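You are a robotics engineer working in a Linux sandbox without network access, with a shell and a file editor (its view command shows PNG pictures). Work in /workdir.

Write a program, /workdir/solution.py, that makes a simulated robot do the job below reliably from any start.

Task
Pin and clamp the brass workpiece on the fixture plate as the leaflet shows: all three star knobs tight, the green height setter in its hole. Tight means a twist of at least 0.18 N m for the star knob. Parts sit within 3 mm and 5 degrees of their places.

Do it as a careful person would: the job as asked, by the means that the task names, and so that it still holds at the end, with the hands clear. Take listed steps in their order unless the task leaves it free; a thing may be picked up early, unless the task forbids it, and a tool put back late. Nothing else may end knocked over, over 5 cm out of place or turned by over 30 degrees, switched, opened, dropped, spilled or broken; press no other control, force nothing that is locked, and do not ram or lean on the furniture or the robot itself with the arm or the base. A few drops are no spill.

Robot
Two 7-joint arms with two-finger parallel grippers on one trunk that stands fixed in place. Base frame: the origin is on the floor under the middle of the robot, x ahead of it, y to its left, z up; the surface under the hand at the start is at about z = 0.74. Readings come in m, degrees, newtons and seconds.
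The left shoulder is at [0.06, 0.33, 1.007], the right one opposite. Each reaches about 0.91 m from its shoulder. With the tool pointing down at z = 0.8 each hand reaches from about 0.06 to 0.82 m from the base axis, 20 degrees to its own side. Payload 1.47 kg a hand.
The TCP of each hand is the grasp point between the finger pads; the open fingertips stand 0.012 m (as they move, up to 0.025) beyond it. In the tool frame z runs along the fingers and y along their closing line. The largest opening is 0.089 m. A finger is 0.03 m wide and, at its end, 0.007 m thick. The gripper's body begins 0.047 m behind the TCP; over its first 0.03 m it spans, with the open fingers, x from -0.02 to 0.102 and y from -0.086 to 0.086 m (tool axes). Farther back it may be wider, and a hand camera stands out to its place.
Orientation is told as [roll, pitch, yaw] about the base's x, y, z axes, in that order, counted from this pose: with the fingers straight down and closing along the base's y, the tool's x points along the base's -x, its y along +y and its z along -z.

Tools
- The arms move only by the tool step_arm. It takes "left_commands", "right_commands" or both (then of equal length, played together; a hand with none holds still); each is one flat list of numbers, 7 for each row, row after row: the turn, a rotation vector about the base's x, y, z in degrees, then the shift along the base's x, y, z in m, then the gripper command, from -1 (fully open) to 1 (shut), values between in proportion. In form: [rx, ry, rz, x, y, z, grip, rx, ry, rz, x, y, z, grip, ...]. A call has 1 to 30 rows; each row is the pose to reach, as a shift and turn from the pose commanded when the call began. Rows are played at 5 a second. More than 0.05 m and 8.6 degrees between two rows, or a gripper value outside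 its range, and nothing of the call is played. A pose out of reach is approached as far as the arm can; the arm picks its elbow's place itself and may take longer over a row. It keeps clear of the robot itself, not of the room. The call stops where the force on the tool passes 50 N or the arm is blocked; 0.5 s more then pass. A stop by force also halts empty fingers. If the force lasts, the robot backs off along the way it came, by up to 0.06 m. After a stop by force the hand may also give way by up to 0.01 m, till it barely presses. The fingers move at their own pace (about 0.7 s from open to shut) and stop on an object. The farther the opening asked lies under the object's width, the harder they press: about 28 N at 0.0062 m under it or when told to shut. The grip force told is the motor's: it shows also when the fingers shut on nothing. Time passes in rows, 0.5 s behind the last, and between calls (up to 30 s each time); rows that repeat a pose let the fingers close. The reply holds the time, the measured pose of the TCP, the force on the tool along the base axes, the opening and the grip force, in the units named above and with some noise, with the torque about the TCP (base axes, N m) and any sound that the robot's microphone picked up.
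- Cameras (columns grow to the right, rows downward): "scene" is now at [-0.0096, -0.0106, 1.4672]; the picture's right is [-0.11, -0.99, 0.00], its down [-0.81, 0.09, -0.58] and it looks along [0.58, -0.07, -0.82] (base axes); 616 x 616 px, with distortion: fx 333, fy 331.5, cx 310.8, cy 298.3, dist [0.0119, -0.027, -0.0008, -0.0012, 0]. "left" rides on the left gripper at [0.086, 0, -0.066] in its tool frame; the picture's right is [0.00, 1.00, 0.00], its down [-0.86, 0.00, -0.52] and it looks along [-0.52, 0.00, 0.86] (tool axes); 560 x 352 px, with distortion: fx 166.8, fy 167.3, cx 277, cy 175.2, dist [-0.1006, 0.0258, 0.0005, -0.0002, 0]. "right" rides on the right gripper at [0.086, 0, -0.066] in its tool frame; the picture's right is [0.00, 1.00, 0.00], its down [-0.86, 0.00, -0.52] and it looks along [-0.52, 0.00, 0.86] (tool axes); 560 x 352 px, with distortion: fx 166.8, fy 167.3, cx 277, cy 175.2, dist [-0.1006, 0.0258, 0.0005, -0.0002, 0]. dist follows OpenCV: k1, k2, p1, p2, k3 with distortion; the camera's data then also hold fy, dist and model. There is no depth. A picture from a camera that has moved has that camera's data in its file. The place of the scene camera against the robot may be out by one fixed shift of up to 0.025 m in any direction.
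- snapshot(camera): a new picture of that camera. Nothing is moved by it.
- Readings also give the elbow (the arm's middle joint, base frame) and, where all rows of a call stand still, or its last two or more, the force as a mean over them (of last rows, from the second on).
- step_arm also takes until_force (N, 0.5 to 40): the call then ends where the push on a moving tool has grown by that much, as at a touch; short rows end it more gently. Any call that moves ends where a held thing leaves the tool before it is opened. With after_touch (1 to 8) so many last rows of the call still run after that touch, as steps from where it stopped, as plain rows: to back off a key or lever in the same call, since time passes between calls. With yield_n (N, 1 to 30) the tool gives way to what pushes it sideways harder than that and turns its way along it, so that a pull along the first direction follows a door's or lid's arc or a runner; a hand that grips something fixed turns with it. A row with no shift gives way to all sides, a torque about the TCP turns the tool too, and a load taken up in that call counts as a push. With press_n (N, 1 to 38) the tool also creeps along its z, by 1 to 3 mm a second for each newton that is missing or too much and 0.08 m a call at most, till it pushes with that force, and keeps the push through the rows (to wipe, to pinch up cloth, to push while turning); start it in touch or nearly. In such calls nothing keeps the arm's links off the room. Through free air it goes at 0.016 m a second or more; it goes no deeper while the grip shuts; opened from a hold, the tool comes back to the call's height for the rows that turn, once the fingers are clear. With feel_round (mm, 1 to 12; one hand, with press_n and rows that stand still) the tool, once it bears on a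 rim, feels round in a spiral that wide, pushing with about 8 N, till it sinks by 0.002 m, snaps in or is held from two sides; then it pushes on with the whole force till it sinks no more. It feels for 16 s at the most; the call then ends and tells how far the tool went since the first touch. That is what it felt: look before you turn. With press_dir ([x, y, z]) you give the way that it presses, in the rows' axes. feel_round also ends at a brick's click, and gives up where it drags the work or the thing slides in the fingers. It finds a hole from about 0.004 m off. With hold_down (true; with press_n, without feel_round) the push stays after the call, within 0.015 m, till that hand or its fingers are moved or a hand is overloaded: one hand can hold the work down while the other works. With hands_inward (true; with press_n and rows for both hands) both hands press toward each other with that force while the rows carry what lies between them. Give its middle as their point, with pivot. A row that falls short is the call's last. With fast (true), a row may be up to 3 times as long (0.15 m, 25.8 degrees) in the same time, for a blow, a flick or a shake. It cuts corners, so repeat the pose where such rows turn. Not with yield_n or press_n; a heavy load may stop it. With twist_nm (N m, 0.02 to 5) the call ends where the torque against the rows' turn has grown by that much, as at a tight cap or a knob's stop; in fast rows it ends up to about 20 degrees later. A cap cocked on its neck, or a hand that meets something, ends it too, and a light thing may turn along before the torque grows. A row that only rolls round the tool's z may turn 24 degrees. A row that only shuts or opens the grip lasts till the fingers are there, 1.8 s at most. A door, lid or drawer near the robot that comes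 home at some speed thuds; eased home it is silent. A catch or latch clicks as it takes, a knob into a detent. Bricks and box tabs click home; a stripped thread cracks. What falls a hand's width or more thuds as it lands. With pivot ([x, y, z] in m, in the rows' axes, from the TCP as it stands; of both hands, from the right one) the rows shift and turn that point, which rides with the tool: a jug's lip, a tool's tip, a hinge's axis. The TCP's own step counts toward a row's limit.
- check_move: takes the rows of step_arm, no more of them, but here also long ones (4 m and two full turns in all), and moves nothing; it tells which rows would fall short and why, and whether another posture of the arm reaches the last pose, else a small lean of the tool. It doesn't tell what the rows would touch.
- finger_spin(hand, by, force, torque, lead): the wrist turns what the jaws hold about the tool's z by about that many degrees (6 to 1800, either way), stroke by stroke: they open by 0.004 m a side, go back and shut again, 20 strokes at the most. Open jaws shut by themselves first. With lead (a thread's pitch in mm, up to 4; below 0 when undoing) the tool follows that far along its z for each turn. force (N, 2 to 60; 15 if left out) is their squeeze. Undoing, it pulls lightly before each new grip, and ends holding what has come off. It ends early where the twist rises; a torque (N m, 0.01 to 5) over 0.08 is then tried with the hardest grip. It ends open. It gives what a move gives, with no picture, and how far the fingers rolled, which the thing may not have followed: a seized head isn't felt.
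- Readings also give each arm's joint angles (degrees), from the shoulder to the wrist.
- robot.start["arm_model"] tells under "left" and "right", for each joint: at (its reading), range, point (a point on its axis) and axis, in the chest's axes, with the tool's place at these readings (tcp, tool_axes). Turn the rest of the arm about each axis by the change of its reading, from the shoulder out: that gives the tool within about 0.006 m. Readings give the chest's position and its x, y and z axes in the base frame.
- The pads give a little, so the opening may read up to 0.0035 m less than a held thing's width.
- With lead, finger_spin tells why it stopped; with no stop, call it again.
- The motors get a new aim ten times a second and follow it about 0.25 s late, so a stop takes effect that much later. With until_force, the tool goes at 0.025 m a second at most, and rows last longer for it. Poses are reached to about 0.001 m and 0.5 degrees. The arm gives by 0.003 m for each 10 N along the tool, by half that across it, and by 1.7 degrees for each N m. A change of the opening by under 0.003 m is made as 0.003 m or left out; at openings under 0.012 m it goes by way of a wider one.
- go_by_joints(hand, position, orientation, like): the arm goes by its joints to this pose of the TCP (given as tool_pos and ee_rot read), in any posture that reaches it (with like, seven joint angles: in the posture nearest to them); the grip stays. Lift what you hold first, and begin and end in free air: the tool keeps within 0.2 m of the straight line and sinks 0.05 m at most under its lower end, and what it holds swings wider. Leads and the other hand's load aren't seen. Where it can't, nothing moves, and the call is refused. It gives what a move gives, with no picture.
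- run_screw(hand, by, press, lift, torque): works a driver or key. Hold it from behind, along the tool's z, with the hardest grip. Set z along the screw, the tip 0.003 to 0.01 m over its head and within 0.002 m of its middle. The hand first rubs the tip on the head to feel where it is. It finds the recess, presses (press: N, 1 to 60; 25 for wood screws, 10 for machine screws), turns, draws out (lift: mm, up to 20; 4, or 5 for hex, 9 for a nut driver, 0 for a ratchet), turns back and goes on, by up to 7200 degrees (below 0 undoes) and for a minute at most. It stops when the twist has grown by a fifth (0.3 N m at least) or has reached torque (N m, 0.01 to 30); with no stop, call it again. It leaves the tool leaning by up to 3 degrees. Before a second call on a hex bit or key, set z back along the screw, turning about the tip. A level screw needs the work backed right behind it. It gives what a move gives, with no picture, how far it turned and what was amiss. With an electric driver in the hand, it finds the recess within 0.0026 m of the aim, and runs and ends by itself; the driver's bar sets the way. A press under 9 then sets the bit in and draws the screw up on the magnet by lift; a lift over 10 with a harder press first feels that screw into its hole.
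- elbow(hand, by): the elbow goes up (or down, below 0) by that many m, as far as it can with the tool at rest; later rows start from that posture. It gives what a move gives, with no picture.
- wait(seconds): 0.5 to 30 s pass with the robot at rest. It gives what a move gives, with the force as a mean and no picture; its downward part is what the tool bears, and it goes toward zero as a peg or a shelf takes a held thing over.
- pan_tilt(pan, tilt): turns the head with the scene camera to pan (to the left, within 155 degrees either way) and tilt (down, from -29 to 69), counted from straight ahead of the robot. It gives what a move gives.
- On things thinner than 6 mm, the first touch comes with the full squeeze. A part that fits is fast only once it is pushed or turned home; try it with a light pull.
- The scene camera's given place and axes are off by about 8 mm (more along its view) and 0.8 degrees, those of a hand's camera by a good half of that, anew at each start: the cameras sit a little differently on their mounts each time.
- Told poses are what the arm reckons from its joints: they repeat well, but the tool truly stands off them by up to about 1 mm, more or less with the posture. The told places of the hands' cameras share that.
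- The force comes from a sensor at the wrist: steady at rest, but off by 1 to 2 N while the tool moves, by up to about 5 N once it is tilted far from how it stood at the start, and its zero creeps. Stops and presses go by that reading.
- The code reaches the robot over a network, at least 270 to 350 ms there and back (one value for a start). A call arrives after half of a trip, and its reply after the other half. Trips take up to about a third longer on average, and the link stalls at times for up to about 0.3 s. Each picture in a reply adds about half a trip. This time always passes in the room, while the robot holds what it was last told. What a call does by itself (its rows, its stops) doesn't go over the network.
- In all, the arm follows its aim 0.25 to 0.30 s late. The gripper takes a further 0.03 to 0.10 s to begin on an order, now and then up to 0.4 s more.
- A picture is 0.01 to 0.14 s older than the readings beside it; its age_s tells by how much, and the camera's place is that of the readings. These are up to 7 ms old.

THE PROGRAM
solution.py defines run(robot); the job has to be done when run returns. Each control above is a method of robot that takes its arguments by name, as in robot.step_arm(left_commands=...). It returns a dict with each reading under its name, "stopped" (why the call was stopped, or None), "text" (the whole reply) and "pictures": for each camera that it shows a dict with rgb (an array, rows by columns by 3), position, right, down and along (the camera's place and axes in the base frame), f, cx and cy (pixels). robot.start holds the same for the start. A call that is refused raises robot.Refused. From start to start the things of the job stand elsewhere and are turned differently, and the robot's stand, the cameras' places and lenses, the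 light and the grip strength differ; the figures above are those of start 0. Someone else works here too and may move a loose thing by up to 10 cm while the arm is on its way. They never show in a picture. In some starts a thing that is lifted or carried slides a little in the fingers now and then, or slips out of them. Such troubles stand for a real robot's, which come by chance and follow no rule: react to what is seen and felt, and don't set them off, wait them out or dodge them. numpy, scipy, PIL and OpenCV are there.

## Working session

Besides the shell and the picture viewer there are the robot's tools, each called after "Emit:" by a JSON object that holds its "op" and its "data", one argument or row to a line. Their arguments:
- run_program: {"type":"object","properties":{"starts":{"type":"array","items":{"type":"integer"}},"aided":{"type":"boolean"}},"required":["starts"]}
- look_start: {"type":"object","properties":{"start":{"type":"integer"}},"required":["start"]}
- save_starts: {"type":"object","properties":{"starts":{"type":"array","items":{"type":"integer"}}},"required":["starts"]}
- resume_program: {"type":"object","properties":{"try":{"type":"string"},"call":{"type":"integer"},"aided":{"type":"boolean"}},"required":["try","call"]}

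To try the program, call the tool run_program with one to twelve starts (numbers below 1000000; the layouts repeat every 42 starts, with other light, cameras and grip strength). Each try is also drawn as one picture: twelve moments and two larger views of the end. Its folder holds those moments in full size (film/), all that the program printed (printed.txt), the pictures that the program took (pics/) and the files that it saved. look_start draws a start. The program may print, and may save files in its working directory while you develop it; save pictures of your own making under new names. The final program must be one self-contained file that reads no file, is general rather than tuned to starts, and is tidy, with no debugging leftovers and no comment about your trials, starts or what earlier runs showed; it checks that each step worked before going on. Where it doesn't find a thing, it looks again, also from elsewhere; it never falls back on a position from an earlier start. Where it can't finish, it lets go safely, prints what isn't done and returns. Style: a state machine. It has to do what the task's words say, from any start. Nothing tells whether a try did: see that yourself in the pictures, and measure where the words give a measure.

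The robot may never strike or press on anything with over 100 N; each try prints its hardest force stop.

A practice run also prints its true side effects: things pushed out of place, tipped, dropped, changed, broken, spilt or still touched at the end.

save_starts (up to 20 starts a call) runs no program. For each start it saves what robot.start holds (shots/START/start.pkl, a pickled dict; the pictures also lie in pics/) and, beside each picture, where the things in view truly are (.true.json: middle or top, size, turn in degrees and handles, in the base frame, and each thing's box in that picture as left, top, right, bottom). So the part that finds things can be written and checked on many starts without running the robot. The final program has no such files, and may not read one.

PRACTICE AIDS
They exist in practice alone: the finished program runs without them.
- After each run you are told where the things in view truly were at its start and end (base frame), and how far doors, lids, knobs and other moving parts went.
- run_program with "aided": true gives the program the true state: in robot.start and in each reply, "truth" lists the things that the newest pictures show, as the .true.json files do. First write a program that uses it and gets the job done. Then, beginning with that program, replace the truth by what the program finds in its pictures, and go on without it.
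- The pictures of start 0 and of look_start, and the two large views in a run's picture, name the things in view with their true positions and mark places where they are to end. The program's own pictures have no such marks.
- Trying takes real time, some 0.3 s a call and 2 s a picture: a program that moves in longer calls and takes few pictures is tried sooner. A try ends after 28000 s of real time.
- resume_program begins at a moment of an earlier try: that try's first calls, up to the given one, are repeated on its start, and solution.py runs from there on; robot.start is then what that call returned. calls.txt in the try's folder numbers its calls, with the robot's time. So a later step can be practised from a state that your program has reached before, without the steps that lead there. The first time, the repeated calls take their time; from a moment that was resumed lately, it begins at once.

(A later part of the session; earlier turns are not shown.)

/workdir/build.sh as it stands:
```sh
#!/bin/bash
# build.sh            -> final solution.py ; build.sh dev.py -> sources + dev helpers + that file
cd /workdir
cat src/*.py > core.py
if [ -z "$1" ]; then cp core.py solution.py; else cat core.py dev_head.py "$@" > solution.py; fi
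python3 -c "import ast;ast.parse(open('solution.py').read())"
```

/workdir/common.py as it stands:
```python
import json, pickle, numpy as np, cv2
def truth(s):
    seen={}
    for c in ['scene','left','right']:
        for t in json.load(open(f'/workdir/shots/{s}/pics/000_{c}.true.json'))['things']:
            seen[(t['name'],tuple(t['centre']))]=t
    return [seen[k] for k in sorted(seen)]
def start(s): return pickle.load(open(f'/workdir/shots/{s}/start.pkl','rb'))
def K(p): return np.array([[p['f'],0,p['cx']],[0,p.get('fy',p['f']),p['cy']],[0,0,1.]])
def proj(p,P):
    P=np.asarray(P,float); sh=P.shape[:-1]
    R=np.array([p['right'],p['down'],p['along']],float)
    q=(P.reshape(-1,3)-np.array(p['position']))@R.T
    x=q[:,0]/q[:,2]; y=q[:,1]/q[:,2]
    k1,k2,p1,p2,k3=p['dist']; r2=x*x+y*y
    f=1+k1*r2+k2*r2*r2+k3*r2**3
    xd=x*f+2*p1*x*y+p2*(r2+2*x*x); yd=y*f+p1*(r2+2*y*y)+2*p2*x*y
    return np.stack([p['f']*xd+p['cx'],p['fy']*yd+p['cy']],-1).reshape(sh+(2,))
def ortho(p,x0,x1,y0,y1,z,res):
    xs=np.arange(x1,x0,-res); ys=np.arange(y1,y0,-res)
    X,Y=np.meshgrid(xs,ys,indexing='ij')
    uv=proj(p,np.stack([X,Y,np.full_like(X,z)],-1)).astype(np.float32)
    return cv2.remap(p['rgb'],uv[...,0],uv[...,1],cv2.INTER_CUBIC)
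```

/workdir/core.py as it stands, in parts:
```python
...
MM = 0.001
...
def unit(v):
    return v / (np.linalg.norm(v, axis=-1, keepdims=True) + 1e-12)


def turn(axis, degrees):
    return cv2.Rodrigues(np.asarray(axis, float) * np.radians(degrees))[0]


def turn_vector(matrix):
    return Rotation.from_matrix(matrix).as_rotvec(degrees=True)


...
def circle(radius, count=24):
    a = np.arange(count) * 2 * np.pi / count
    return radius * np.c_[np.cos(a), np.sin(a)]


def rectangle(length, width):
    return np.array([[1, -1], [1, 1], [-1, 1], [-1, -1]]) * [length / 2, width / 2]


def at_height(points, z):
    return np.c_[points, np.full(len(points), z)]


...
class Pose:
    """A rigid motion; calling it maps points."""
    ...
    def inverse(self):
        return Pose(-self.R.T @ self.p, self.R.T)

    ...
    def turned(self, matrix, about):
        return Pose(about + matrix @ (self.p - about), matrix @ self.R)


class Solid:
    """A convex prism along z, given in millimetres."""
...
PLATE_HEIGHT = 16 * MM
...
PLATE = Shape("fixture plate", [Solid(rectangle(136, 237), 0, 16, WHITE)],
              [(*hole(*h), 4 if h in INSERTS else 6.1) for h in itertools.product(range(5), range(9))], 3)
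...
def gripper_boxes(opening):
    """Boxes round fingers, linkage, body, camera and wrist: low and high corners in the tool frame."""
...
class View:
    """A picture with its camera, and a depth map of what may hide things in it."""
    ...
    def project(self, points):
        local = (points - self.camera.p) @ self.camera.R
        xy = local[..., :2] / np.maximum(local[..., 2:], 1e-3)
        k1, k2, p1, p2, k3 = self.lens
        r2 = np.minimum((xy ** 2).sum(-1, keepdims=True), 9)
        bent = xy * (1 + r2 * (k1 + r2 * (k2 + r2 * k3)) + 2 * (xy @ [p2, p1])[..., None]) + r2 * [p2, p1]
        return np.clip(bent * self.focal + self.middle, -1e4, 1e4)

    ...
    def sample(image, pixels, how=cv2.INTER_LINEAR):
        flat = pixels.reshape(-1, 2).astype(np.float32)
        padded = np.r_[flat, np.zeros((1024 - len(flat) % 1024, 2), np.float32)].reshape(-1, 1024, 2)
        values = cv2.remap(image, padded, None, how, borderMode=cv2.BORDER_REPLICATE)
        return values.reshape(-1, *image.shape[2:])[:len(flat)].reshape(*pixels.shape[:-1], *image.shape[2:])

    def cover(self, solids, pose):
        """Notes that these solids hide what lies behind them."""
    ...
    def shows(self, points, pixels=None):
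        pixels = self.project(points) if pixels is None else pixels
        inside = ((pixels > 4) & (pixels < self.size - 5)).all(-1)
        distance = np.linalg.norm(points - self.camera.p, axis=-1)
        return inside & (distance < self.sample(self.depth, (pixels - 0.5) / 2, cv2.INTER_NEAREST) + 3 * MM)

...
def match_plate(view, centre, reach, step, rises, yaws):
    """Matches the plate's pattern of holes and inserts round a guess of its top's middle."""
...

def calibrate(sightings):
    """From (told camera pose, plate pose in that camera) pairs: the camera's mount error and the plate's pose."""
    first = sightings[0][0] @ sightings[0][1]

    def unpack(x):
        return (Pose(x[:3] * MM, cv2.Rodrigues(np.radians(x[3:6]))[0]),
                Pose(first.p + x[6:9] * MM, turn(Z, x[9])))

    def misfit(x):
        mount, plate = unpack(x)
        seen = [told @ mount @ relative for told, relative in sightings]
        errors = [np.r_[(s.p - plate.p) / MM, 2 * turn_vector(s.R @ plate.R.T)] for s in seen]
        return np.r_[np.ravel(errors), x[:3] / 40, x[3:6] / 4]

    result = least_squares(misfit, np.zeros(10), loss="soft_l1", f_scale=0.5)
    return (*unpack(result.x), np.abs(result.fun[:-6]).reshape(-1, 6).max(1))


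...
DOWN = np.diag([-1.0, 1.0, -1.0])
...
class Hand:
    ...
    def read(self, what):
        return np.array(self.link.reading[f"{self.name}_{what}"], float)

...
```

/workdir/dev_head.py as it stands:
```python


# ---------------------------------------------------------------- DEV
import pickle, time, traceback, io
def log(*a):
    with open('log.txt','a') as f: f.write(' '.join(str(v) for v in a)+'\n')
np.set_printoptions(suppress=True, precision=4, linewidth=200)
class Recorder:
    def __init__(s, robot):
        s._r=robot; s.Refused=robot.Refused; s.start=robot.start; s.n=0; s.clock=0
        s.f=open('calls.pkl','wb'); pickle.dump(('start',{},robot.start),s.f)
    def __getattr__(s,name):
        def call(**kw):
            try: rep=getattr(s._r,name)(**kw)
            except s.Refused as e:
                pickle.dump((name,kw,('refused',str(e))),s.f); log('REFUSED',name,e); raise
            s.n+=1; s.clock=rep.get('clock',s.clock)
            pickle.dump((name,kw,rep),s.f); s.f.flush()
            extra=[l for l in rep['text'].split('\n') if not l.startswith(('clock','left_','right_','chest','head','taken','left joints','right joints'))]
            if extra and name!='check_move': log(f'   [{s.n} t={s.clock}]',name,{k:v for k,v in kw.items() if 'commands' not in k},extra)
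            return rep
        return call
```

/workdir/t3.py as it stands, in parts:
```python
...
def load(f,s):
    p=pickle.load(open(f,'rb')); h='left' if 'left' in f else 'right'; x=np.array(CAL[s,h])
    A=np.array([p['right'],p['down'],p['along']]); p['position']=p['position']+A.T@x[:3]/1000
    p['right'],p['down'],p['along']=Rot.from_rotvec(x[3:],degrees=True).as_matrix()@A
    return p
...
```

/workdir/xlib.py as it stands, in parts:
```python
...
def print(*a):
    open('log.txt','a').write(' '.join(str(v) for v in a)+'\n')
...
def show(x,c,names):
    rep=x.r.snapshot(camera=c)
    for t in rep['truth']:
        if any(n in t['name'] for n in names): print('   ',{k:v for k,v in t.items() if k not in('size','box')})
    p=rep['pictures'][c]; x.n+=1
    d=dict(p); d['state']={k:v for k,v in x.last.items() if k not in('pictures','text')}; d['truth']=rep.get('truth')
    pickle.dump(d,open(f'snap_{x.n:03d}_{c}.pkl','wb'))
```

```bash
cd /workdir; for s in 16 17 21 38 40 4; do echo == $s; tail -n 12 runs/009_start$s/log.txt | grep -v '^  ' | cut -c1-260; grep -h '^   \[' runs/009_start$s/log.txt | grep -v snapshot | tail -n 2 | cut -c1-400; done; echo; cut -c1-200 runs/009_start0/log.txt | grep -v snapshot
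```

```text
== 16
survey [-0.0001  0.0011 -0.0001] (np.float64(0.552720333098823), np.float64(-144.14247514650697)) [ 164.   -43.3 -120.8   84.8  -38.    73.6 -132.8]
survey [-0.0008  0.0001 -0.0003] (np.float64(0.4148832732768568), np.float64(-130.01603082818374)) [ 130.4  -19.4  -90.7  123.8  -23.3   58.2 -127.7]
Traceback (most recent call last):
<run_path>.Trouble: the left hand fell short of a pose

   [13 t=16.9] step_arm {'fast': True} ['left hand out of reach, approached as far as the arm can: row 3 (row 3: joint 1 at its end (1 is at the shoulder); short by 0.01 m and 0.0 degrees)']
   [14 t=18.0] step_arm {'fast': True} ['left hand out of reach, approached as far as the arm can: row 1 (row 1: joint 1 at its end (1 is at the shoulder); short by 0.01 m and 0.0 degrees)']
== 17
survey [ 0.0002 -0.0006 -0.0005] (np.float64(0.428050117422742), np.float64(-152.26454985110544)) [ 117.4  -19.2  -99.5  120.3  -22.4   58.7 -150.3]
survey [0.0006 0.     0.0002] (np.float64(0.5845972909581133), np.float64(-162.0708916390935)) [ 156.3  -48.3 -126.    72.6  -38.2   77.3 -151.4]
Traceback (most recent call last):
<run_path>.Trouble: the left hand fell short of a pose

   [9 t=12.7] step_arm {'fast': True} ['left hand out of reach, approached as far as the arm can: row 3 (row 3: joint 1 at its end (1 is at the shoulder); short by 0.012 m and 0.0 degrees)']
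   [10 t=13.8] step_arm {'fast': True} ['left hand out of reach, approached as far as the arm can: row 1 (row 1: joint 1 at its end (1 is at the shoulder); short by 0.011 m and 0.0 degrees)']
== 21
cal [0.0003 0.0001 0.0003] (np.float64(0.3966652732584507), np.float64(-77.20371555556044)) [138.1 -52.2 -99.6 122.5 -83.5  42.6 -50.6]
cal [-0.0005 -0.0005 -0.0005] (np.float64(0.5543316761566829), np.float64(-64.52123368514609)) [ 154.5  -66.5 -104.1   83.7  -43.    74.1  -41.9]
Traceback (most recent call last):
<run_path>.Trouble: the right hand fell short of a pose

   [43 t=59.0] step_arm {'fast': True} ['right hand out of reach, approached as far as the arm can: row 4 (row 4: joint 1 at its end (1 is at the shoulder); short by 0.009 m and 4.0 degrees)']
   [44 t=60.1] step_arm {'fast': True} ['right hand out of reach, approached as far as the arm can: row 1 (row 1: joint 1 at its end (1 is at the shoulder); short by 0.01 m and 4.0 degrees)']
== 38
survey [ 0.0008 -0.0005 -0.0008] (np.float64(0.5801404870200754), np.float64(-146.4895392283578)) [ 167.4  -51.8 -117.7   73.6  -44.8   80.1 -133. ]
survey [-0.0002  0.0004 -0.0001] (np.float64(0.4399814457616906), np.float64(-132.21354548321864)) [ 138.7  -32.   -95.8  116.7  -35.5   64.5 -121. ]
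Traceback (most recent call last):
<run_path>.Trouble: the right hand fell short of a pose

   [40 t=51.5] step_arm {'fast': True} ['right hand out of reach, approached as far as the arm can: row 3 (row 3: joint 1 at its end (1 is at the shoulder); short by 0.035 m and 0.0 degrees)']
   [41 t=52.6] step_arm {'fast': True} ['right hand out of reach, approached as far as the arm can: row 1 (row 1: joint 1 at its end (1 is at the shoulder); short by 0.034 m and 0.0 degrees)']
== 40
cal [-0.0004 -0.0007 -0.0007] (np.float64(0.6015694277913155), np.float64(-144.71743462434873)) [ 175.4  -62.9 -115.9   63.8  -57.6   72.4 -128.9]
cal [-0.0003  0.0003  0.0001] (np.float64(0.4755880895850938), np.float64(-88.97395688021685)) [ 152.   -47.7 -116.9  104.7  -69.3   36.5  -66.8]
Traceback (most recent call last):
<run_path>.Trouble: the left hand fell short of a pose

   [18 t=23.0] step_arm {'fast': True} ['left hand out of reach, approached as far as the arm can: row 3 (row 3: joint 1 at its end (1 is at the shoulder); short by 0.008 m and 7.0 degrees)']
   [19 t=24.1] step_arm {'fast': True} ['left hand out of reach, approached as far as the arm can: row 1 (row 1: joint 1 at its end (1 is at the shoulder); short by 0.008 m and 6.0 degrees)']
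== 4
survey [-0.0007 -0.001   0.    ] (np.float64(0.5754375548924808), np.float64(-145.02790415749627)) [ 170.4  -46.4 -124.9   76.8  -37.8   75.8 -134.2]
survey [ 0.      0.0006 -0.0004] (np.float64(0.43725099905514575), np.float64(-130.53366519885535)) [ 142.8  -20.3 -102.6  118.6  -23.4   59.  -128.1]
Traceback (most recent call last):
<run_path>.Trouble: the left hand fell short of a pose

   [13 t=17.5] step_arm {'fast': True} ['left hand out of reach, approached as far as the arm can: row 3 (row 3: joint 1 at its end (1 is at the shoulder); short by 0.037 m and 0.0 degrees)']
   [14 t=18.6] step_arm {'fast': True} ['left hand out of reach, approached as far as the arm can: row 1 (row 1: joint 1 at its end (1 is at the shoulder); short by 0.036 m and 0.0 degrees)']

0.7496902 [0.514 0.01  0.756]
survey [ 0.     -0.0003  0.    ] (np.float64(0.2963445226725029), np.float64(-165.55413939627778)) [  74.1  -63.8  -62.   145.2  -53.    83.1 -136.4]
survey [0.0006 0.0002 0.    ] (np.float64(0.44882384541330456), np.float64(-166.6719846415681)) [ 107.   -54.8  -86.6  111.9  -55.9   80.2 -143.1]
survey [-0.0001  0.0002 -0.0003] (np.float64(0.4850411796195389), np.float64(-144.63353731849028)) [ 138.3  -51.2  -94.7  103.4  -52.6   78.1 -123.9]
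survey [ 0.      0.0001 -0.0002] (np.float64(0.3457240872537024), np.float64(-131.9707418469958)) [ 113.7  -51.   -70.   136.   -49.2   74.4 -108.9]
cal [ 0.0004  0.0007 -0.0002] (np.float64(0.5244197469965883), np.float64(-134.79951836050404)) [ 161.5  -54.4 -105.7   92.1  -53.6   76.1 -116. ]
cal [-0.0006 -0.0001  0.0002] (np.float64(0.3350926231114919), np.float64(-75.23406891012405)) [124.9 -34.6 -97.  136.6 -74.6  27.  -51.6]
cal [-0.0002 -0.0002  0.0003] (np.float64(0.49047194893812784), np.float64(-24.719917379037526)) [ 174.1  -37.7 -115.8  102.9  -55.8   78.   -12.7]
cal [ 0.      0.0005 -0.0004] (np.float64(0.47533846896798404), np.float64(-19.008120939959483)) [ 141.   -48.7 -106.4  108.   -28.    60.6   -1.6]
cal [0.0005 0.0001 0.0005] (np.float64(0.46977142500250374), np.float64(51.62485892124236)) [ 164.3  -29.2 -119.6  109.9  -30.1   58.3   58.2]
survey [-0.0006  0.0002  0.0003] (np.float64(0.39620873175961335), np.float64(22.301109832969946)) [ 88.5 -16.  -78.5 128.3 -18.8  56.4  21.1]
survey [ 0.0003  0.0003 -0.0003] (np.float64(0.41678939573644375), np.float64(-65.92352510166297)) [106.8 -36.4 -87.4 121.4 -40.1  66.7 -51.3]
survey [ 0.      0.0001 -0.0002] (np.float64(0.29634452470678696), np.float64(-162.0527327245133)) [  56.3  -39.4  -50.   148.   -32.8   64.1 -150.5]
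survey [0.0004 0.     0.0006] (np.float64(0.44882384636509237), np.float64(-164.37535325556905)) [ 114.3  -22.8 -106.6  115.3  -25.2   60.4 -160.6]
survey [ 0.0008 -0.0016  0.0002] (np.float64(0.49228957180156874), np.float64(-142.95167735177478)) [ 149.7  -31.3 -115.5  103.6  -31.1   65.2 -135.3]
survey [ 0.0003  0.0003 -0.0007] (np.float64(0.355318566770682), np.float64(-129.56975749662396)) [ 100.   -24.5  -61.9  136.8  -25.7   58.  -125.3]
cal [ 0.0006 -0.0006  0.0002] (np.float64(0.5350453806037749), np.float64(-133.71476406145214)) [ 171.2  -45.  -120.3   90.   -40.9   69.3 -120.9]
cal [-0.0003  0.0002  0.0003] (np.float64(0.34534156442457264), np.float64(-73.83499667721198)) [ 143.8  -14.  -116.1  138.8  -42.     9.7  -70.9]
cal [ 0.0002  0.0003 -0.0007] (np.float64(0.5032462290358077), np.float64(-64.10109192281186)) [ 154.6  -41.9 -122.1  100.8  -14.8   59.6  -56.1]
cal [0.0001 0.0007 0.    ] (np.float64(0.4909710512972493), np.float64(24.341990138544485)) [ 175.3  -45.2 -109.2  101.8  -61.9   83.8   39.1]
cal [ 0.0001  0.0003 -0.0002] (np.float64(0.4814535578068772), np.float64(52.86156982823244)) [ 159.3  -46.  -104.8  104.9  -48.3   69.    70.3]
survey [ 0.     -0.0004  0.0001] (np.float64(0.39868072018576983), np.float64(24.820849355354806)) [103.6 -46.  -80.8 124.7 -48.2  72.4  45.4]
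survey [-0.0003  0.0005 -0.0001] (np.float64(0.4199457294782439), np.float64(-63.571644942809954)) [114.6 -61.6 -79.8 118.  -60.3  85.4 -36.2]
```

```bash
cd /workdir && cat >> common.py <<'EOF'

def calls(d):
    out=[]
    with open(f'/workdir/runs/{d}/calls.pkl','rb') as f:
        while True:
            try: out.append(pickle.load(f))
            except (EOFError,pickle.UnpicklingError): return out
EOF
cat > t5.py <<'EOF'
from core import *
from common import calls
np.set_printoptions(suppress=True, precision=3, linewidth=200)
def chain(model,q):
    T=Pose(); pts=[]
    for a,p,ax,qq in zip(model['at'],model['point'],model['axis'],q):
        pts.append(T(np.array(p)))
        T=T@Pose().turned(turn(unit(np.array(ax)),qq-a),np.array(p))
    return np.array(pts)+[0,0,1.007]
for d in ['009_start0','009_start20','009_start4','009_start38']:
    C=calls(d); st=C[0][2]
    for h,sd in(('left',1),('right',-1)):
        m=st['arm_model'][h]; print(d,h)
        last=None;o=[]
        for n,k,r in C:
            if h+'_joint angles' in r:
                q=np.array(r[h+'_joint angles'])
                if last is not None and np.abs(q-last).max()<1: continue
                last=q
                P=chain(m,q); S,E,W=P[0],P[3],P[4]
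                u=unit(W-S); up=unit(np.cross(u,np.cross(Z,u))); out=np.cross(up,u)*sd
                o.append('%d/%d/%.2f'%(np.degrees(np.arctan2((E-S)@out,(E-S)@up)),q[0],E[2]))
        print('  ',' '.join(o))
print(st['arm_model']['right']['range'],st['arm_model']['right']['axis'][0])
EOF
python3 t5.py
```

```text
009_start0 left
   44/83/1.25 87/54/1.11 65/74/1.16 60/107/1.18 54/138/1.19 54/113/1.21 53/161/1.17 34/124/1.24 34/174/1.22 47/141/1.19 26/164/1.25 17/88/1.29 39/106/1.24 29/40/1.27 21/-2/1.25
009_start0 right
   0/30/1.30 59/33/1.19 34/56/1.25 23/114/1.27 29/150/1.25 23/100/1.28 38/171/1.20 12/143/1.29 35/154/1.21 43/175/1.20 45/159/1.20 50/103/1.22 67/114/1.15 47/59/1.23 28/5/1.24
009_start20 left
   5/57/1.30 67/39/1.17 11/87/1.30 -9/26/1.24 -10/36/1.18 -2/48/1.28 -7/43/1.17 -7/51/1.24 -34/67/1.13 -22/41/1.14 -36/64/1.14 -27/66/1.24 -19/52/1.24 23/51/1.28 24/0/1.25
009_start20 right
   21/74/1.29 67/39/1.17 44/76/1.23 48/121/1.18 47/141/1.19 40/101/1.25 46/159/1.17 21/130/1.27 43/141/1.17 28/172/1.22 34/151/1.22 31/115/1.25 50/116/1.20 27/45/1.28 24/0/1.25
009_start4 left
   4/52/1.30 68/40/1.16 24/79/1.28 32/139/1.23 38/170/1.19 21/142/1.28 72/175/1.10 78/175/1.09
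009_start4 right
   33/79/1.27 79/49/1.13
009_start38 left
   7/37/1.30 66/39/1.17 43/77/1.24 45/123/1.20 46/148/1.19 36/110/1.25 46/167/1.16 22/139/1.26 37/175/1.20 53/142/1.15 33/162/1.22 26/120/1.26 46/121/1.21 27/45/1.28 24/0/1.25
009_start38 right
   17/83/1.30 75/46/1.14 37/89/1.25 42/135/1.20 45/167/1.17 34/138/1.25 78/175/1.09
[[-175.0, 175.0], [-116.0, 118.0], [-175.0, 175.0], [-3.0, 181.0], [-175.0, 175.0], [-95.0, 178.0], [-175.0, 175.0]] [0.0, 0.0, 1.0]
```

```bash
cd /workdir && cat > t5.py <<'EOF'
from core import *
from common import calls
np.set_printoptions(suppress=True, precision=0, linewidth=200)
def fk(model,q):
    T=Pose(); pts=[];axs=[]
    for a,p,ax,qq in zip(model['at'],model['point'],model['axis'],q):
        pts.append(T(np.array(p))); axs.append(T.R@unit(np.array(ax)))
        T=T@Pose().turned(turn(unit(np.array(ax)),qq-a),np.array(p))
    tool=T@Pose(model['tcp'],np.array(model['tool_axes']).T)
    pts=np.array(pts);axs=np.array(axs)
    return tool,np.r_[np.cross(axs,tool.p-pts).T,axs.T]
for d in ['009_start0','009_start20']:
    C=calls(d); st=C[0][2]
    for h,sd in(('left',1),('right',-1)):
        m=st['arm_model'][h]; print(d,h)
        q=np.array(st[h+'_joint angles'])
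        for n,k,r in C:
            if n=='step_arm' and h+'_commands' in k:
                T0,_=fk(m,q); q0=q.copy()
                rows=np.r_[[np.zeros(7)],np.reshape(k[h+'_commands'],(-1,7))]
                for a,b in zip(rows,rows[1:]):
                    for s in (0.25,.5,.75,1):
                        w=a+s*(b-a); G=Pose(T0.p+w[3:6],turn(w[:3],1)@T0.R)
                        for it in range(3):
                            T,J=fk(m,q); e=np.r_[G.p-T.p,np.radians(turn_vector(G.R@T.R.T))]
                            q=q+np.degrees(np.linalg.pinv(J)@e)
                qt=np.array(r[h+'_joint angles'])
                if len(rows)>3: print(q0,'pred',q-q0,'true',qt-q0)
                q=qt
EOF
python3 t5.py | head -50
```

```text
009_start0 left
[  84.  -41.  -46.  120.  -28.   91. -135.] pred [-29. -36.   3.  18. -17.  17. -19.] true [-29. -36.   3.  18. -16.  16. -19.]
[  54.  -77.  -44.  138.  -45.  108. -154.] pred [ 20.  13. -19.   7.  -8. -25.  18.] true [ 20.  13. -18.   7.  -8. -24.  18.]
[  74.  -64.  -62.  145.  -53.   83. -136.] pred [ 33.   9. -25. -33.  -3.  -3.  -7.] true [ 33.   9. -25. -33.  -3.  -3.  -7.]
[ 107.  -55.  -87.  112.  -56.   80. -143.] pred [31.  3. -8. -9.  3. -2. 19.] true [31.  4. -8. -8.  3. -2. 19.]
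[ 138.  -51.  -95.  103.  -53.   78. -124.] pred [-25.   1.  25.  33.   4.  -4.  15.] true [-25.   0.  25.  33.   3.  -4.  15.]
[ 114.  -51.  -70.  136.  -49.   74. -109.] pred [ 48.  -3. -36. -44.  -4.   1.  -7.] true [ 48.  -3. -36. -44.  -4.   2.  -7.]
[ 162.  -54. -106.   92.  -54.   76. -116.] pred [-37.  20.   9.  44. -21. -49.  64.] true [-37.  20.   9.  44. -21. -49.  64.]
[125. -35. -97. 137. -75.  27. -52.] pred [ 51.  -1. -22. -33.  21.  49.  38.] true [ 49.  -3. -19. -34.  19.  51.  39.]
[ 174.  -38. -116.  103.  -56.   78.  -13.] pred [-33. -10.   9.   5.  29. -18.  11.] true [-33. -11.   9.   5.  28. -17.  11.]
[ 141.  -49. -106.  108.  -28.   61.   -2.] pred [ 24.  20. -14.   2.  -2.  -2.  59.] true [ 23.  20. -13.   2.  -2.  -2.  60.]
[ 164.  -29. -120.  110.  -30.   58.   58.] pred [-77.  15.  42.  19.  13.  -3. -38.] true [-76.  13.  41.  18.  11.  -2. -37.]
[ 88. -16. -78. 128. -19.  56.  21.] pred [ 18. -20.  -9.  -7. -21.  10. -73.] true [ 18. -20.  -9.  -7. -21.  10. -72.]
[107. -36. -87. 121. -40.  67. -51.] pred [-67.  -0.  47.  19.  16.   4. 130.] true [-66.   0.  47.  18.  16.   4. 130.]
[ 40. -36. -40. 140. -24.  71.  78.] pred [-40.  -9.  19.   3.   9.   9.  90.] true [-43.  -8.  22.   3.  11.   9.  88.]
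009_start0 right
[  30.   -4.    0.  110.    0.   74. -149.] pred [-20. -44. -28.  32. -21.   8. -37.] true [  3. -56. -40.  30. -34.  18. -21.]
[  34.  -60.  -40.  141.  -34.   93. -170.] pred [ 18.  24.  -7.   8.   4. -30.  17.] true [ 22.  21. -10.   7.   1. -28.  20.]
[  56.  -39.  -50.  148.  -33.   64. -150.] pred [ 62.  21. -62. -32.  13.  -5. -14.] true [ 58.  17. -57. -33.   8.  -4. -10.]
[ 114.  -23. -107.  115.  -25.   60. -161.] pred [ 36.  -8.  -9. -12.  -6.   5.  25.] true [ 36.  -8.  -9. -12.  -6.   5.  26.]
[ 150.  -31. -116.  104.  -31.   65. -135.] pred [-51.   7.  54.  33.   6.  -7.   9.] true [-50.   7.  54.  33.   5.  -7.  10.]
[ 100.  -24.  -62.  137.  -26.   58. -125.] pred [ 75. -16. -65. -46.  -9.   8.   1.] true [ 71. -20. -58. -47. -15.  11.   4.]
[ 171.  -45. -120.   90.  -41.   69. -121.] pred [-27.  31.   4.  49.  -0. -59.  49.] true [-27.  31.   4.  49.  -1. -60.  50.]
[ 144.  -14. -116.  139.  -42.   10.  -71.] pred [ 11. -27.  -6. -37.  28.  49.  15.] true [ 11. -28.  -6. -38.  27.  50.  15.]
[ 155.  -42. -122.  101.  -15.   60.  -56.] pred [ 42.  15. -20.   3. -26.   8.  84.] true [ 21.  -3.  13.   1. -47.  24.  95.]
[ 175.  -45. -109.  102.  -62.   84.   39.] pred [-16.  -1.   4.   3.  14. -15.  31.] true [-16.  -1.   4.   3.  14. -15.  31.]
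[ 159.  -46. -105.  105.  -48.   69.   70.] pred [-56.   0.  24.  20.   0.   3. -25.] true [-56.   0.  24.  20.   0.   3. -25.]
[104. -46. -81. 125. -48.  72.  45.] pred [ 11. -16.   1.  -6. -12.  13. -82.] true [ 11. -16.   1.  -7. -12.  13. -82.]
[115. -62. -80. 118. -60.  85. -36.] pred [-56.  13.  28.  21.  24.  -6. 128.] true [-55.  13.  28.  21.  24.  -6. 128.]
[ 59. -48. -51. 139. -36.  79.  92.] pred [-43.  -2.  20.   3.  13.   6.  86.] true [-54.   2.  27.   4.  19.   2.  79.]
009_start20 left
[  57.  -10.  -27.  114.   -4.   75. -148.] pred [-25. -49. -12.  27. -28.  17. -23.] true [-17. -55. -14.  26. -33.  22. -17.]
[  40.  -65.  -42.  140.  -37.   96. -166.] pred [ 48.  53. -29. -10.  23. -41.  12.] true [ 48.  54. -29. -10.  24. -41.  11.]
[  88.  -11.  -70.  130.  -13.   55. -155.] pred [-37.  51.  16. -42.  46.  16. -34.] true [-62.  39.  51. -40.  23.   9. -20.]
[  26.   28.  -19.   89.   10.   64. -175.] pred [ 11.  17.   5. -28.   0.  11.  19.] true [ 11.  17.   5. -28.   0.  11.  19.]
[  37.   45.  -14.   62.   10.   75. -156.] pred [ 14. -31.  -0.  47.  -6. -17.  11.] true [ 12. -31.   2.  47.  -7. -17.  11.]
[  49.   14.  -12.  109.    3.   58. -144.] pred [ -5.  32.   2. -41.   5.  -0.  -3.] true [ -5.  32.   2. -41.   6.  -0.  -3.]
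[  43.   46.  -10.   68.    9.   58. -148.] pred [  7. -19.  -5.  43.  15. -41.  30.] true [  8. -19.  -6.  42.  15. -41.  30.]
[  52.   27.  -16.  110.   25.   17. -118.] pred [ 15.  31. -24. -55. -13.  59.  67.] true [ 16.  31. -25. -55. -12.  59.  67.]
[ 68.  58. -41.  55.  12.  76. -51.] pred [-25.  -4.  11.   3.  33.   7.  18.] true [-26.  -5.  13.   3.  32.   6.  18.]
[ 42.  54. -28.  58.  44.  82. -32.] pred [ 22.   1. -15.   2.  -9.  -6.  58.] true [ 23.   2. -17.   2.  -8.  -5.  57.]
[ 64.  55. -45.  61.  36.  77.  25.] pred [  2. -25. -13.  40.  -8. -12. -26.] true [  2. -24. -14.  40.  -7. -12. -26.]
[ 67.  31. -59. 101.  29.  65.  -1.] pred [-15.  -2.  19.  -7.  -9.  -0. -83.] true [-15.  -2.  19.  -7.  -9.  -0. -82.]
[ 52.  29. -40.  94.  20.  65. -84.] pred [ -1. -57.  -4.  40. -40.   3. 166.] true [ -1. -57.  -4.  40. -40.   3. 167.]
[ 51. -28. -44. 134. -20.  68.  83.] pred [-45. -19.  19.   8.   2.  14.  88.] true [-50. -17.  22.   8.   5.  13.  85.]
009_start20 right
[  74.  -21.  -55.  119.  -18.   74. -154.] pred [-34. -44.  13.  20. -20.  23. -11.] true [-35. -44.  14.  21. -19.  23. -12.]
[  40.  -65.  -42.  140.  -37.   96. -166.] pred [ 35.  25. -38. -13.  -6. -28.   3.] true [ 36.  24. -38. -13.  -7. -27.   4.]
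[  76.  -41.  -80.  127.  -44.   69. -162.] pred [ 46.  -8. -30. -41.  -3.   9.  -3.] true [ 46.  -8. -30. -40.  -3.   9.  -3.]
[ 122.  -50. -110.   86.  -47.   78. -164.] pred [20.  1. -0.  1.  1. -1. 20.] true [20.  1. -0.  1.  1. -1. 20.]
```

```bash
cd /workdir
cat > t6.py <<'EOF'
from common import *
import sys
d=sys.argv[1]
P=[r['pictures'][k['camera']] for n,k,r in calls(d) if n=='snapshot']
ims=[p['rgb'][...,::-1] for p in P[1:]]
ims+=[np.zeros_like(ims[0])]*(24-len(ims))
cv2.imwrite('v/a.png',cv2.resize(np.vstack([np.hstack(ims[i:i+4]) for i in range(0,24,4)]),None,fx=.8,fy=.8,interpolation=cv2.INTER_AREA))
EOF
python3 t6.py 009_start14
```

```text
(no output)
```

View /workdir/v/a.png

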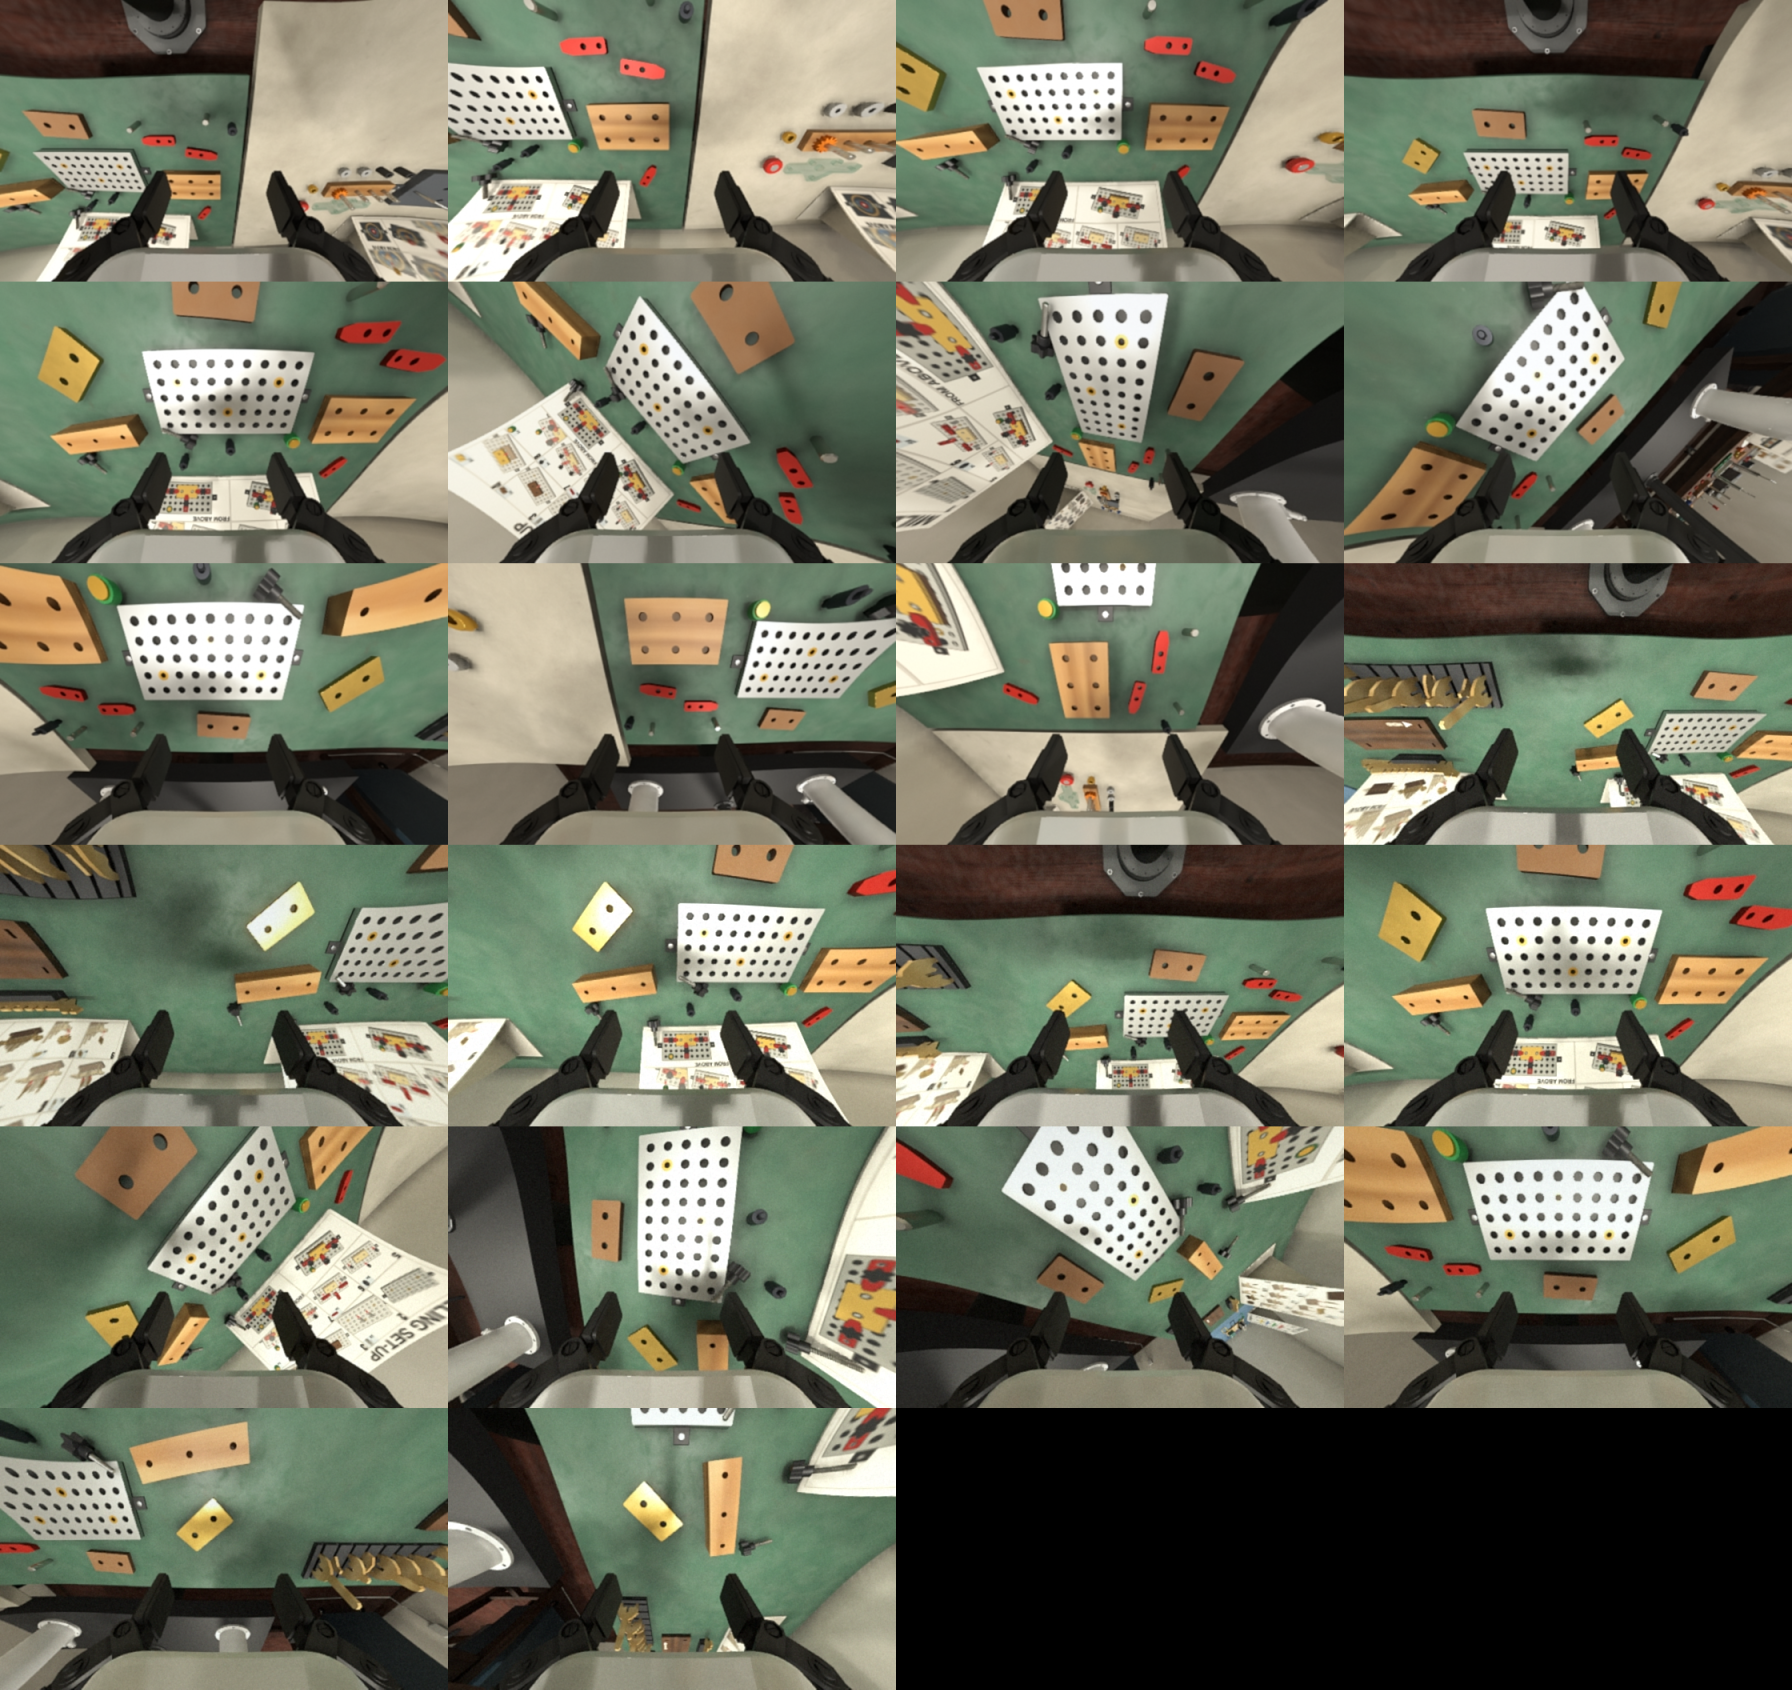

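```bash
cd /workdir && python3 - <<'EOF'
s=open('src/c_vision.py').read()
s=s.replace('''def calibrate(sightings):''','''def sight_plate(view, guess):
    """The plate's pose from the centres of its open holes, starting within 3 mm; None if too few show."""
    grey = view.rgb.astype(np.float32).mean(2)
    holes = at_height(PLATE.holes[PLATE.holes[:, 2] > 5 * MM, :2], PLATE_HEIGHT)
    ring, radii = at_height(circle(1), 0), np.arange(2, 10.5, 0.25) * MM
    harmonics = np.c_[ring[:, :2], np.ones(len(ring))]
    pose = guess
    for tolerance in (1.0, 0.6, 0.3, 0.3):
        points = pose(holes[:, None, None] + ring[:, None] * radii[:, None])
        profile = view.sample(grey, view.project(points))
        dark, bright = profile[..., :4].mean(-1, keepdims=True), profile[..., -4:].mean(-1, keepdims=True)
        rim = radii[0] + 0.25 * MM * np.clip((bright - profile) / (bright - dark + 1e-3), 0, 1).sum(-1)
        fit = rim @ np.linalg.pinv(harmonics).T
        good = (((rim - fit @ harmonics.T).std(1) < tolerance * MM) & (bright > 1.4 * dark).all((1, 2))
                & view.shows(points[:, :, -1]).all(1))
        if good.sum() < 10:
            return None
        local = view.camera.inverse(pose(holes + at_height(fit[:, :2], 0)))[good]
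        start = view.camera.inverse @ pose
        spin, shift = cv2.solvePnPRefineLM(holes[good], local[:, :2] / local[:, 2:], np.eye(3), None,
                                           cv2.Rodrigues(start.R)[0], start.p.reshape(3, 1).copy())
        pose = view.camera @ Pose(shift.ravel(), cv2.Rodrigues(spin)[0])
    return pose


def calibrate(sightings):''')
open('src/c_vision.py','w').write(s)
EOF
./build.sh; cat > t6.py <<'EOF'
from core import *
from common import calls
import pickle,time,sys
np.set_printoptions(suppress=True, precision=2, linewidth=200)
def grip_solids(op):
    boxes = gripper_boxes(op)[:-1] / MM
    return [Solid(rectangle(*(b - a)[:2] + 2) + (a + b)[:2] / 2, a[2] - 1, b[2] + 1) for a, b in boxes]
def told(r,h): return Pose(r[h+'_tool_pos'], Rotation.from_euler("xyz", r[h+"_ee_rot"], True).as_matrix() @ DOWN)
def load(d):
    out=[];truth={}
    for n,k,r in calls(d):
        if isinstance(r,tuple): continue
        if 'left_tool_pos' in r: st=r
        for t in r.get('truth',[]): truth[t['name'],tuple(t['centre'])]=t
        if n=='snapshot': out.append((k['camera'],r['pictures'][k['camera']],st))
    return out,list(truth.values())
if __name__=='__main__':
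  for d in sys.argv[1:]:
    P,T=load(d); t=time.time()
    sc,pl=match_plate(View(P[0][1]),np.array([0.58,0,0.756]),np.array([.25,.35]),0.002,[0],[-4,0,4])
    cal={}
    for h in ('left','right'):
        S=[]
        for c,p,st in [x for x in P if x[0]==h][4:9]:
            v=View(p); v.cover(grip_solids(st[h+'_width']),told(st,h))
            sc,q=match_plate(v,pl.p+0.016*Z,0.04,0.002,[-0.012,-0.004,0.004,0.012],[0])
            q=sight_plate(v,q)
            if q is not None: S.append((v.told,v.camera.inverse@q))
        if len(S)<3: continue
        m,Q,e=calibrate(S); print(d,h,m.p*1000,turn_vector(m.R),Q.p*1000,turn_vector(Q.R)[2:],e)
        S=[]
        for c,p,st in [x for x in P if x[0]==h]:
            v=View(p,m); v.cover(grip_solids(st[h+'_width']),told(st,h))
            q=sight_plate(v,Q)
            if q is not None: S.append((v.told,v.camera.inverse@q))
        m,Q,e=calibrate(S); print('          all',m.p*1000,turn_vector(m.R),Q.p*1000,turn_vector(Q.R)[2:],e)
        cal[h]=(m,Q)
    pickle.dump(cal,open(f'runs/{d}/cal.pkl','wb')); print(time.time()-t)
EOF
python3 t6.py 009_start{0,3,8,12,14,20,21}
```

```text
009_start0 left [-1.46 -1.21 -3.27] [-0.23  0.31  0.02] [518.39 -10.31 739.87] [0.1] [0.43 0.29 0.43 0.16 0.33]
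          all [-0.66 -1.38 -3.11] [-0.21  0.13  0.08] [518.33 -10.65 739.37] [-0.05] [0.76 0.62 0.45 0.1  0.65 0.53 0.58 0.3  0.35 0.44]
009_start0 right [ 0.24  4.27 -9.8 ] [-0.33  0.17 -0.49] [518.85 -11.1  739.96] [0.07] [0.43 0.14 0.35 0.24 0.49]
          all [ 0.57  4.75 -9.8 ] [-0.25  0.07 -0.39] [518.73 -11.15 740.11] [-0.05] [0.66 0.33 0.22 0.35 0.28 0.3  0.21 0.44 0.64 0.51]
2.554170608520508
009_start3 left [-1.15  2.82  3.82] [-0.28  0.03 -0.15] [ 616.3  -109.29  739.68] [0.03] [0.49 0.2  0.21 0.24 0.21]
          all [-0.77  2.26  4.17] [-0.32 -0.04 -0.12] [ 616.33 -109.62  739.05] [-0.02] [0.89 0.53 0.27 0.25 0.38 0.43 0.52 0.46 0.3  0.23]
009_start3 right [-1.18 -2.94 -3.35] [-0.4  -0.15  0.08] [ 617.15 -109.1   739.72] [0.09] [0.16 0.29 0.29 0.19 0.16]
          all [-0.67 -2.7  -3.45] [-0.35 -0.29  0.2 ] [ 617.14 -109.03  739.94] [-0.05] [0.41 0.35 0.25 0.4  0.18 0.5  0.24 0.3  0.19 0.63]
2.313962459564209
009_start8 left [ 1.18  0.34 -1.05] [-0.08  0.01  0.07] [618.22  40.9  739.66] [0.16] [0.26 0.46 0.55 0.21 0.27]
          all [ 1.95  0.27 -0.74] [-0.01 -0.21  0.22] [618.27  40.45 739.14] [-0.08] [0.68 0.42 0.23 0.23 0.53 0.63 0.66 0.48 0.37 0.29]
009_start8 right [ 1.26 -1.97 -2.9 ] [-0.25  0.21 -0.42] [619.16  41.66 740.08] [0.17] [0.19 0.22 0.31 0.39 0.3 ]
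          all [ 1.52 -1.59 -2.78] [-0.17  0.11 -0.29] [619.1   41.64 740.14] [0.03] [0.45 0.43 0.19 0.53 0.19 0.25 0.2  0.58 0.39 0.52]
2.2525322437286377
009_start12 left [0.16 3.98 3.51] [ 0.04  0.28 -0.49] [ 517.28 -110.86  739.8 ] [0.03] [0.29 0.34 0.44 0.15 0.26]
          all [0.65 3.96 3.78] [ 0.1   0.15 -0.43] [ 517.31 -111.12  739.46] [-0.08] [0.83 0.25 0.39 0.27 0.46 0.46 0.53 0.32 0.21 0.33]
009_start12 right [-0.5  -0.43 -7.28] [ 0.01 -0.21 -0.37] [ 516.89 -110.05  739.85] [0.03] [0.15 0.22 0.3  0.32 0.2 ]
          all [-0.11  0.07 -7.43] [ 0.06 -0.27 -0.35] [ 516.78 -110.11  740.17] [0.] [0.4  0.63 0.14 0.44 0.36 0.4  0.49 0.36 0.23 0.73]
2.3708839416503906
009_start14 left [ 1.53 -3.9  -6.09] [-0.04  0.63 -0.13] [517.6   -9.7  739.49] [0.01] [0.41 0.18 0.42 0.24 0.43]
          all [ 2.07 -3.92 -6.01] [ 0.01  0.5  -0.14] [517.64  -9.89 739.13] [-0.04] [0.87 0.38 0.35 0.25 0.61 0.37 0.51 0.37 0.32 0.23]
009_start14 right [-0.58  1.87 -2.54] [ 0.02 -0.03 -0.25] [518.2   -9.88 740.1 ] [-0.02] [0.28 0.27 0.49 0.31 0.4 ]
          all [-0.43  2.08 -2.64] [ 0.04 -0.09 -0.12] [518.16  -9.89 740.12] [-0.14] [0.25 0.76 0.24 0.41 0.25 0.22 0.52 0.51 0.44 1.25]
2.3452999591827393
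009_start20 left [4.17 5.41 5.42] [ 0.16  0.16 -0.02] [ 618.21 -109.56  739.81] [0.21] [0.19 0.27 0.42 0.16 0.31]
          all [4.74 5.39 5.74] [ 0.21 -0.03  0.14] [ 618.26 -109.89  739.51] [-0.01] [0.4  0.28 0.44 0.36 0.47 0.38 0.42 0.31 0.24 0.46]
009_start20 right [ 1.63  1.2  -9.35] [ 0.25  0.78 -0.16] [ 618.8  -109.42  739.7 ] [0.16] [0.12 0.31 0.26 0.27 0.15]
          all [ 2.13  1.51 -9.49] [0.29 0.63 0.01] [ 618.71 -109.45  739.96] [-0.04] [0.37 0.48 0.45 0.76 0.2  0.48 0.34 0.39 0.09 0.66]
2.365983724594116
009_start21 left [-2.08 -1.63  4.54] [-0.39  0.21  0.05] [568.2   41.76 739.76] [-0.03] [0.46 0.11 0.16 0.15 0.12]
          all [-1.59 -1.93  4.62] [-0.42  0.16 -0.07] [568.14  41.47 739.39] [0.06] [0.31 0.46 0.3  0.18 0.46 0.3  0.4  0.37 0.32 0.2 ]
009_start21 right [-4.76 -2.92  0.6 ] [-0.93  0.35 -0.88] [568.53  41.59 738.54] [0.17] [0.24 0.34 0.08]
          all [-4.66 -2.44  0.27] [-0.95  0.19 -0.76] [568.28  41.09 738.92] [0.01] [0.72 0.76 0.43 0.68 0.54 0.55 0.21]
1.7712793350219727
```

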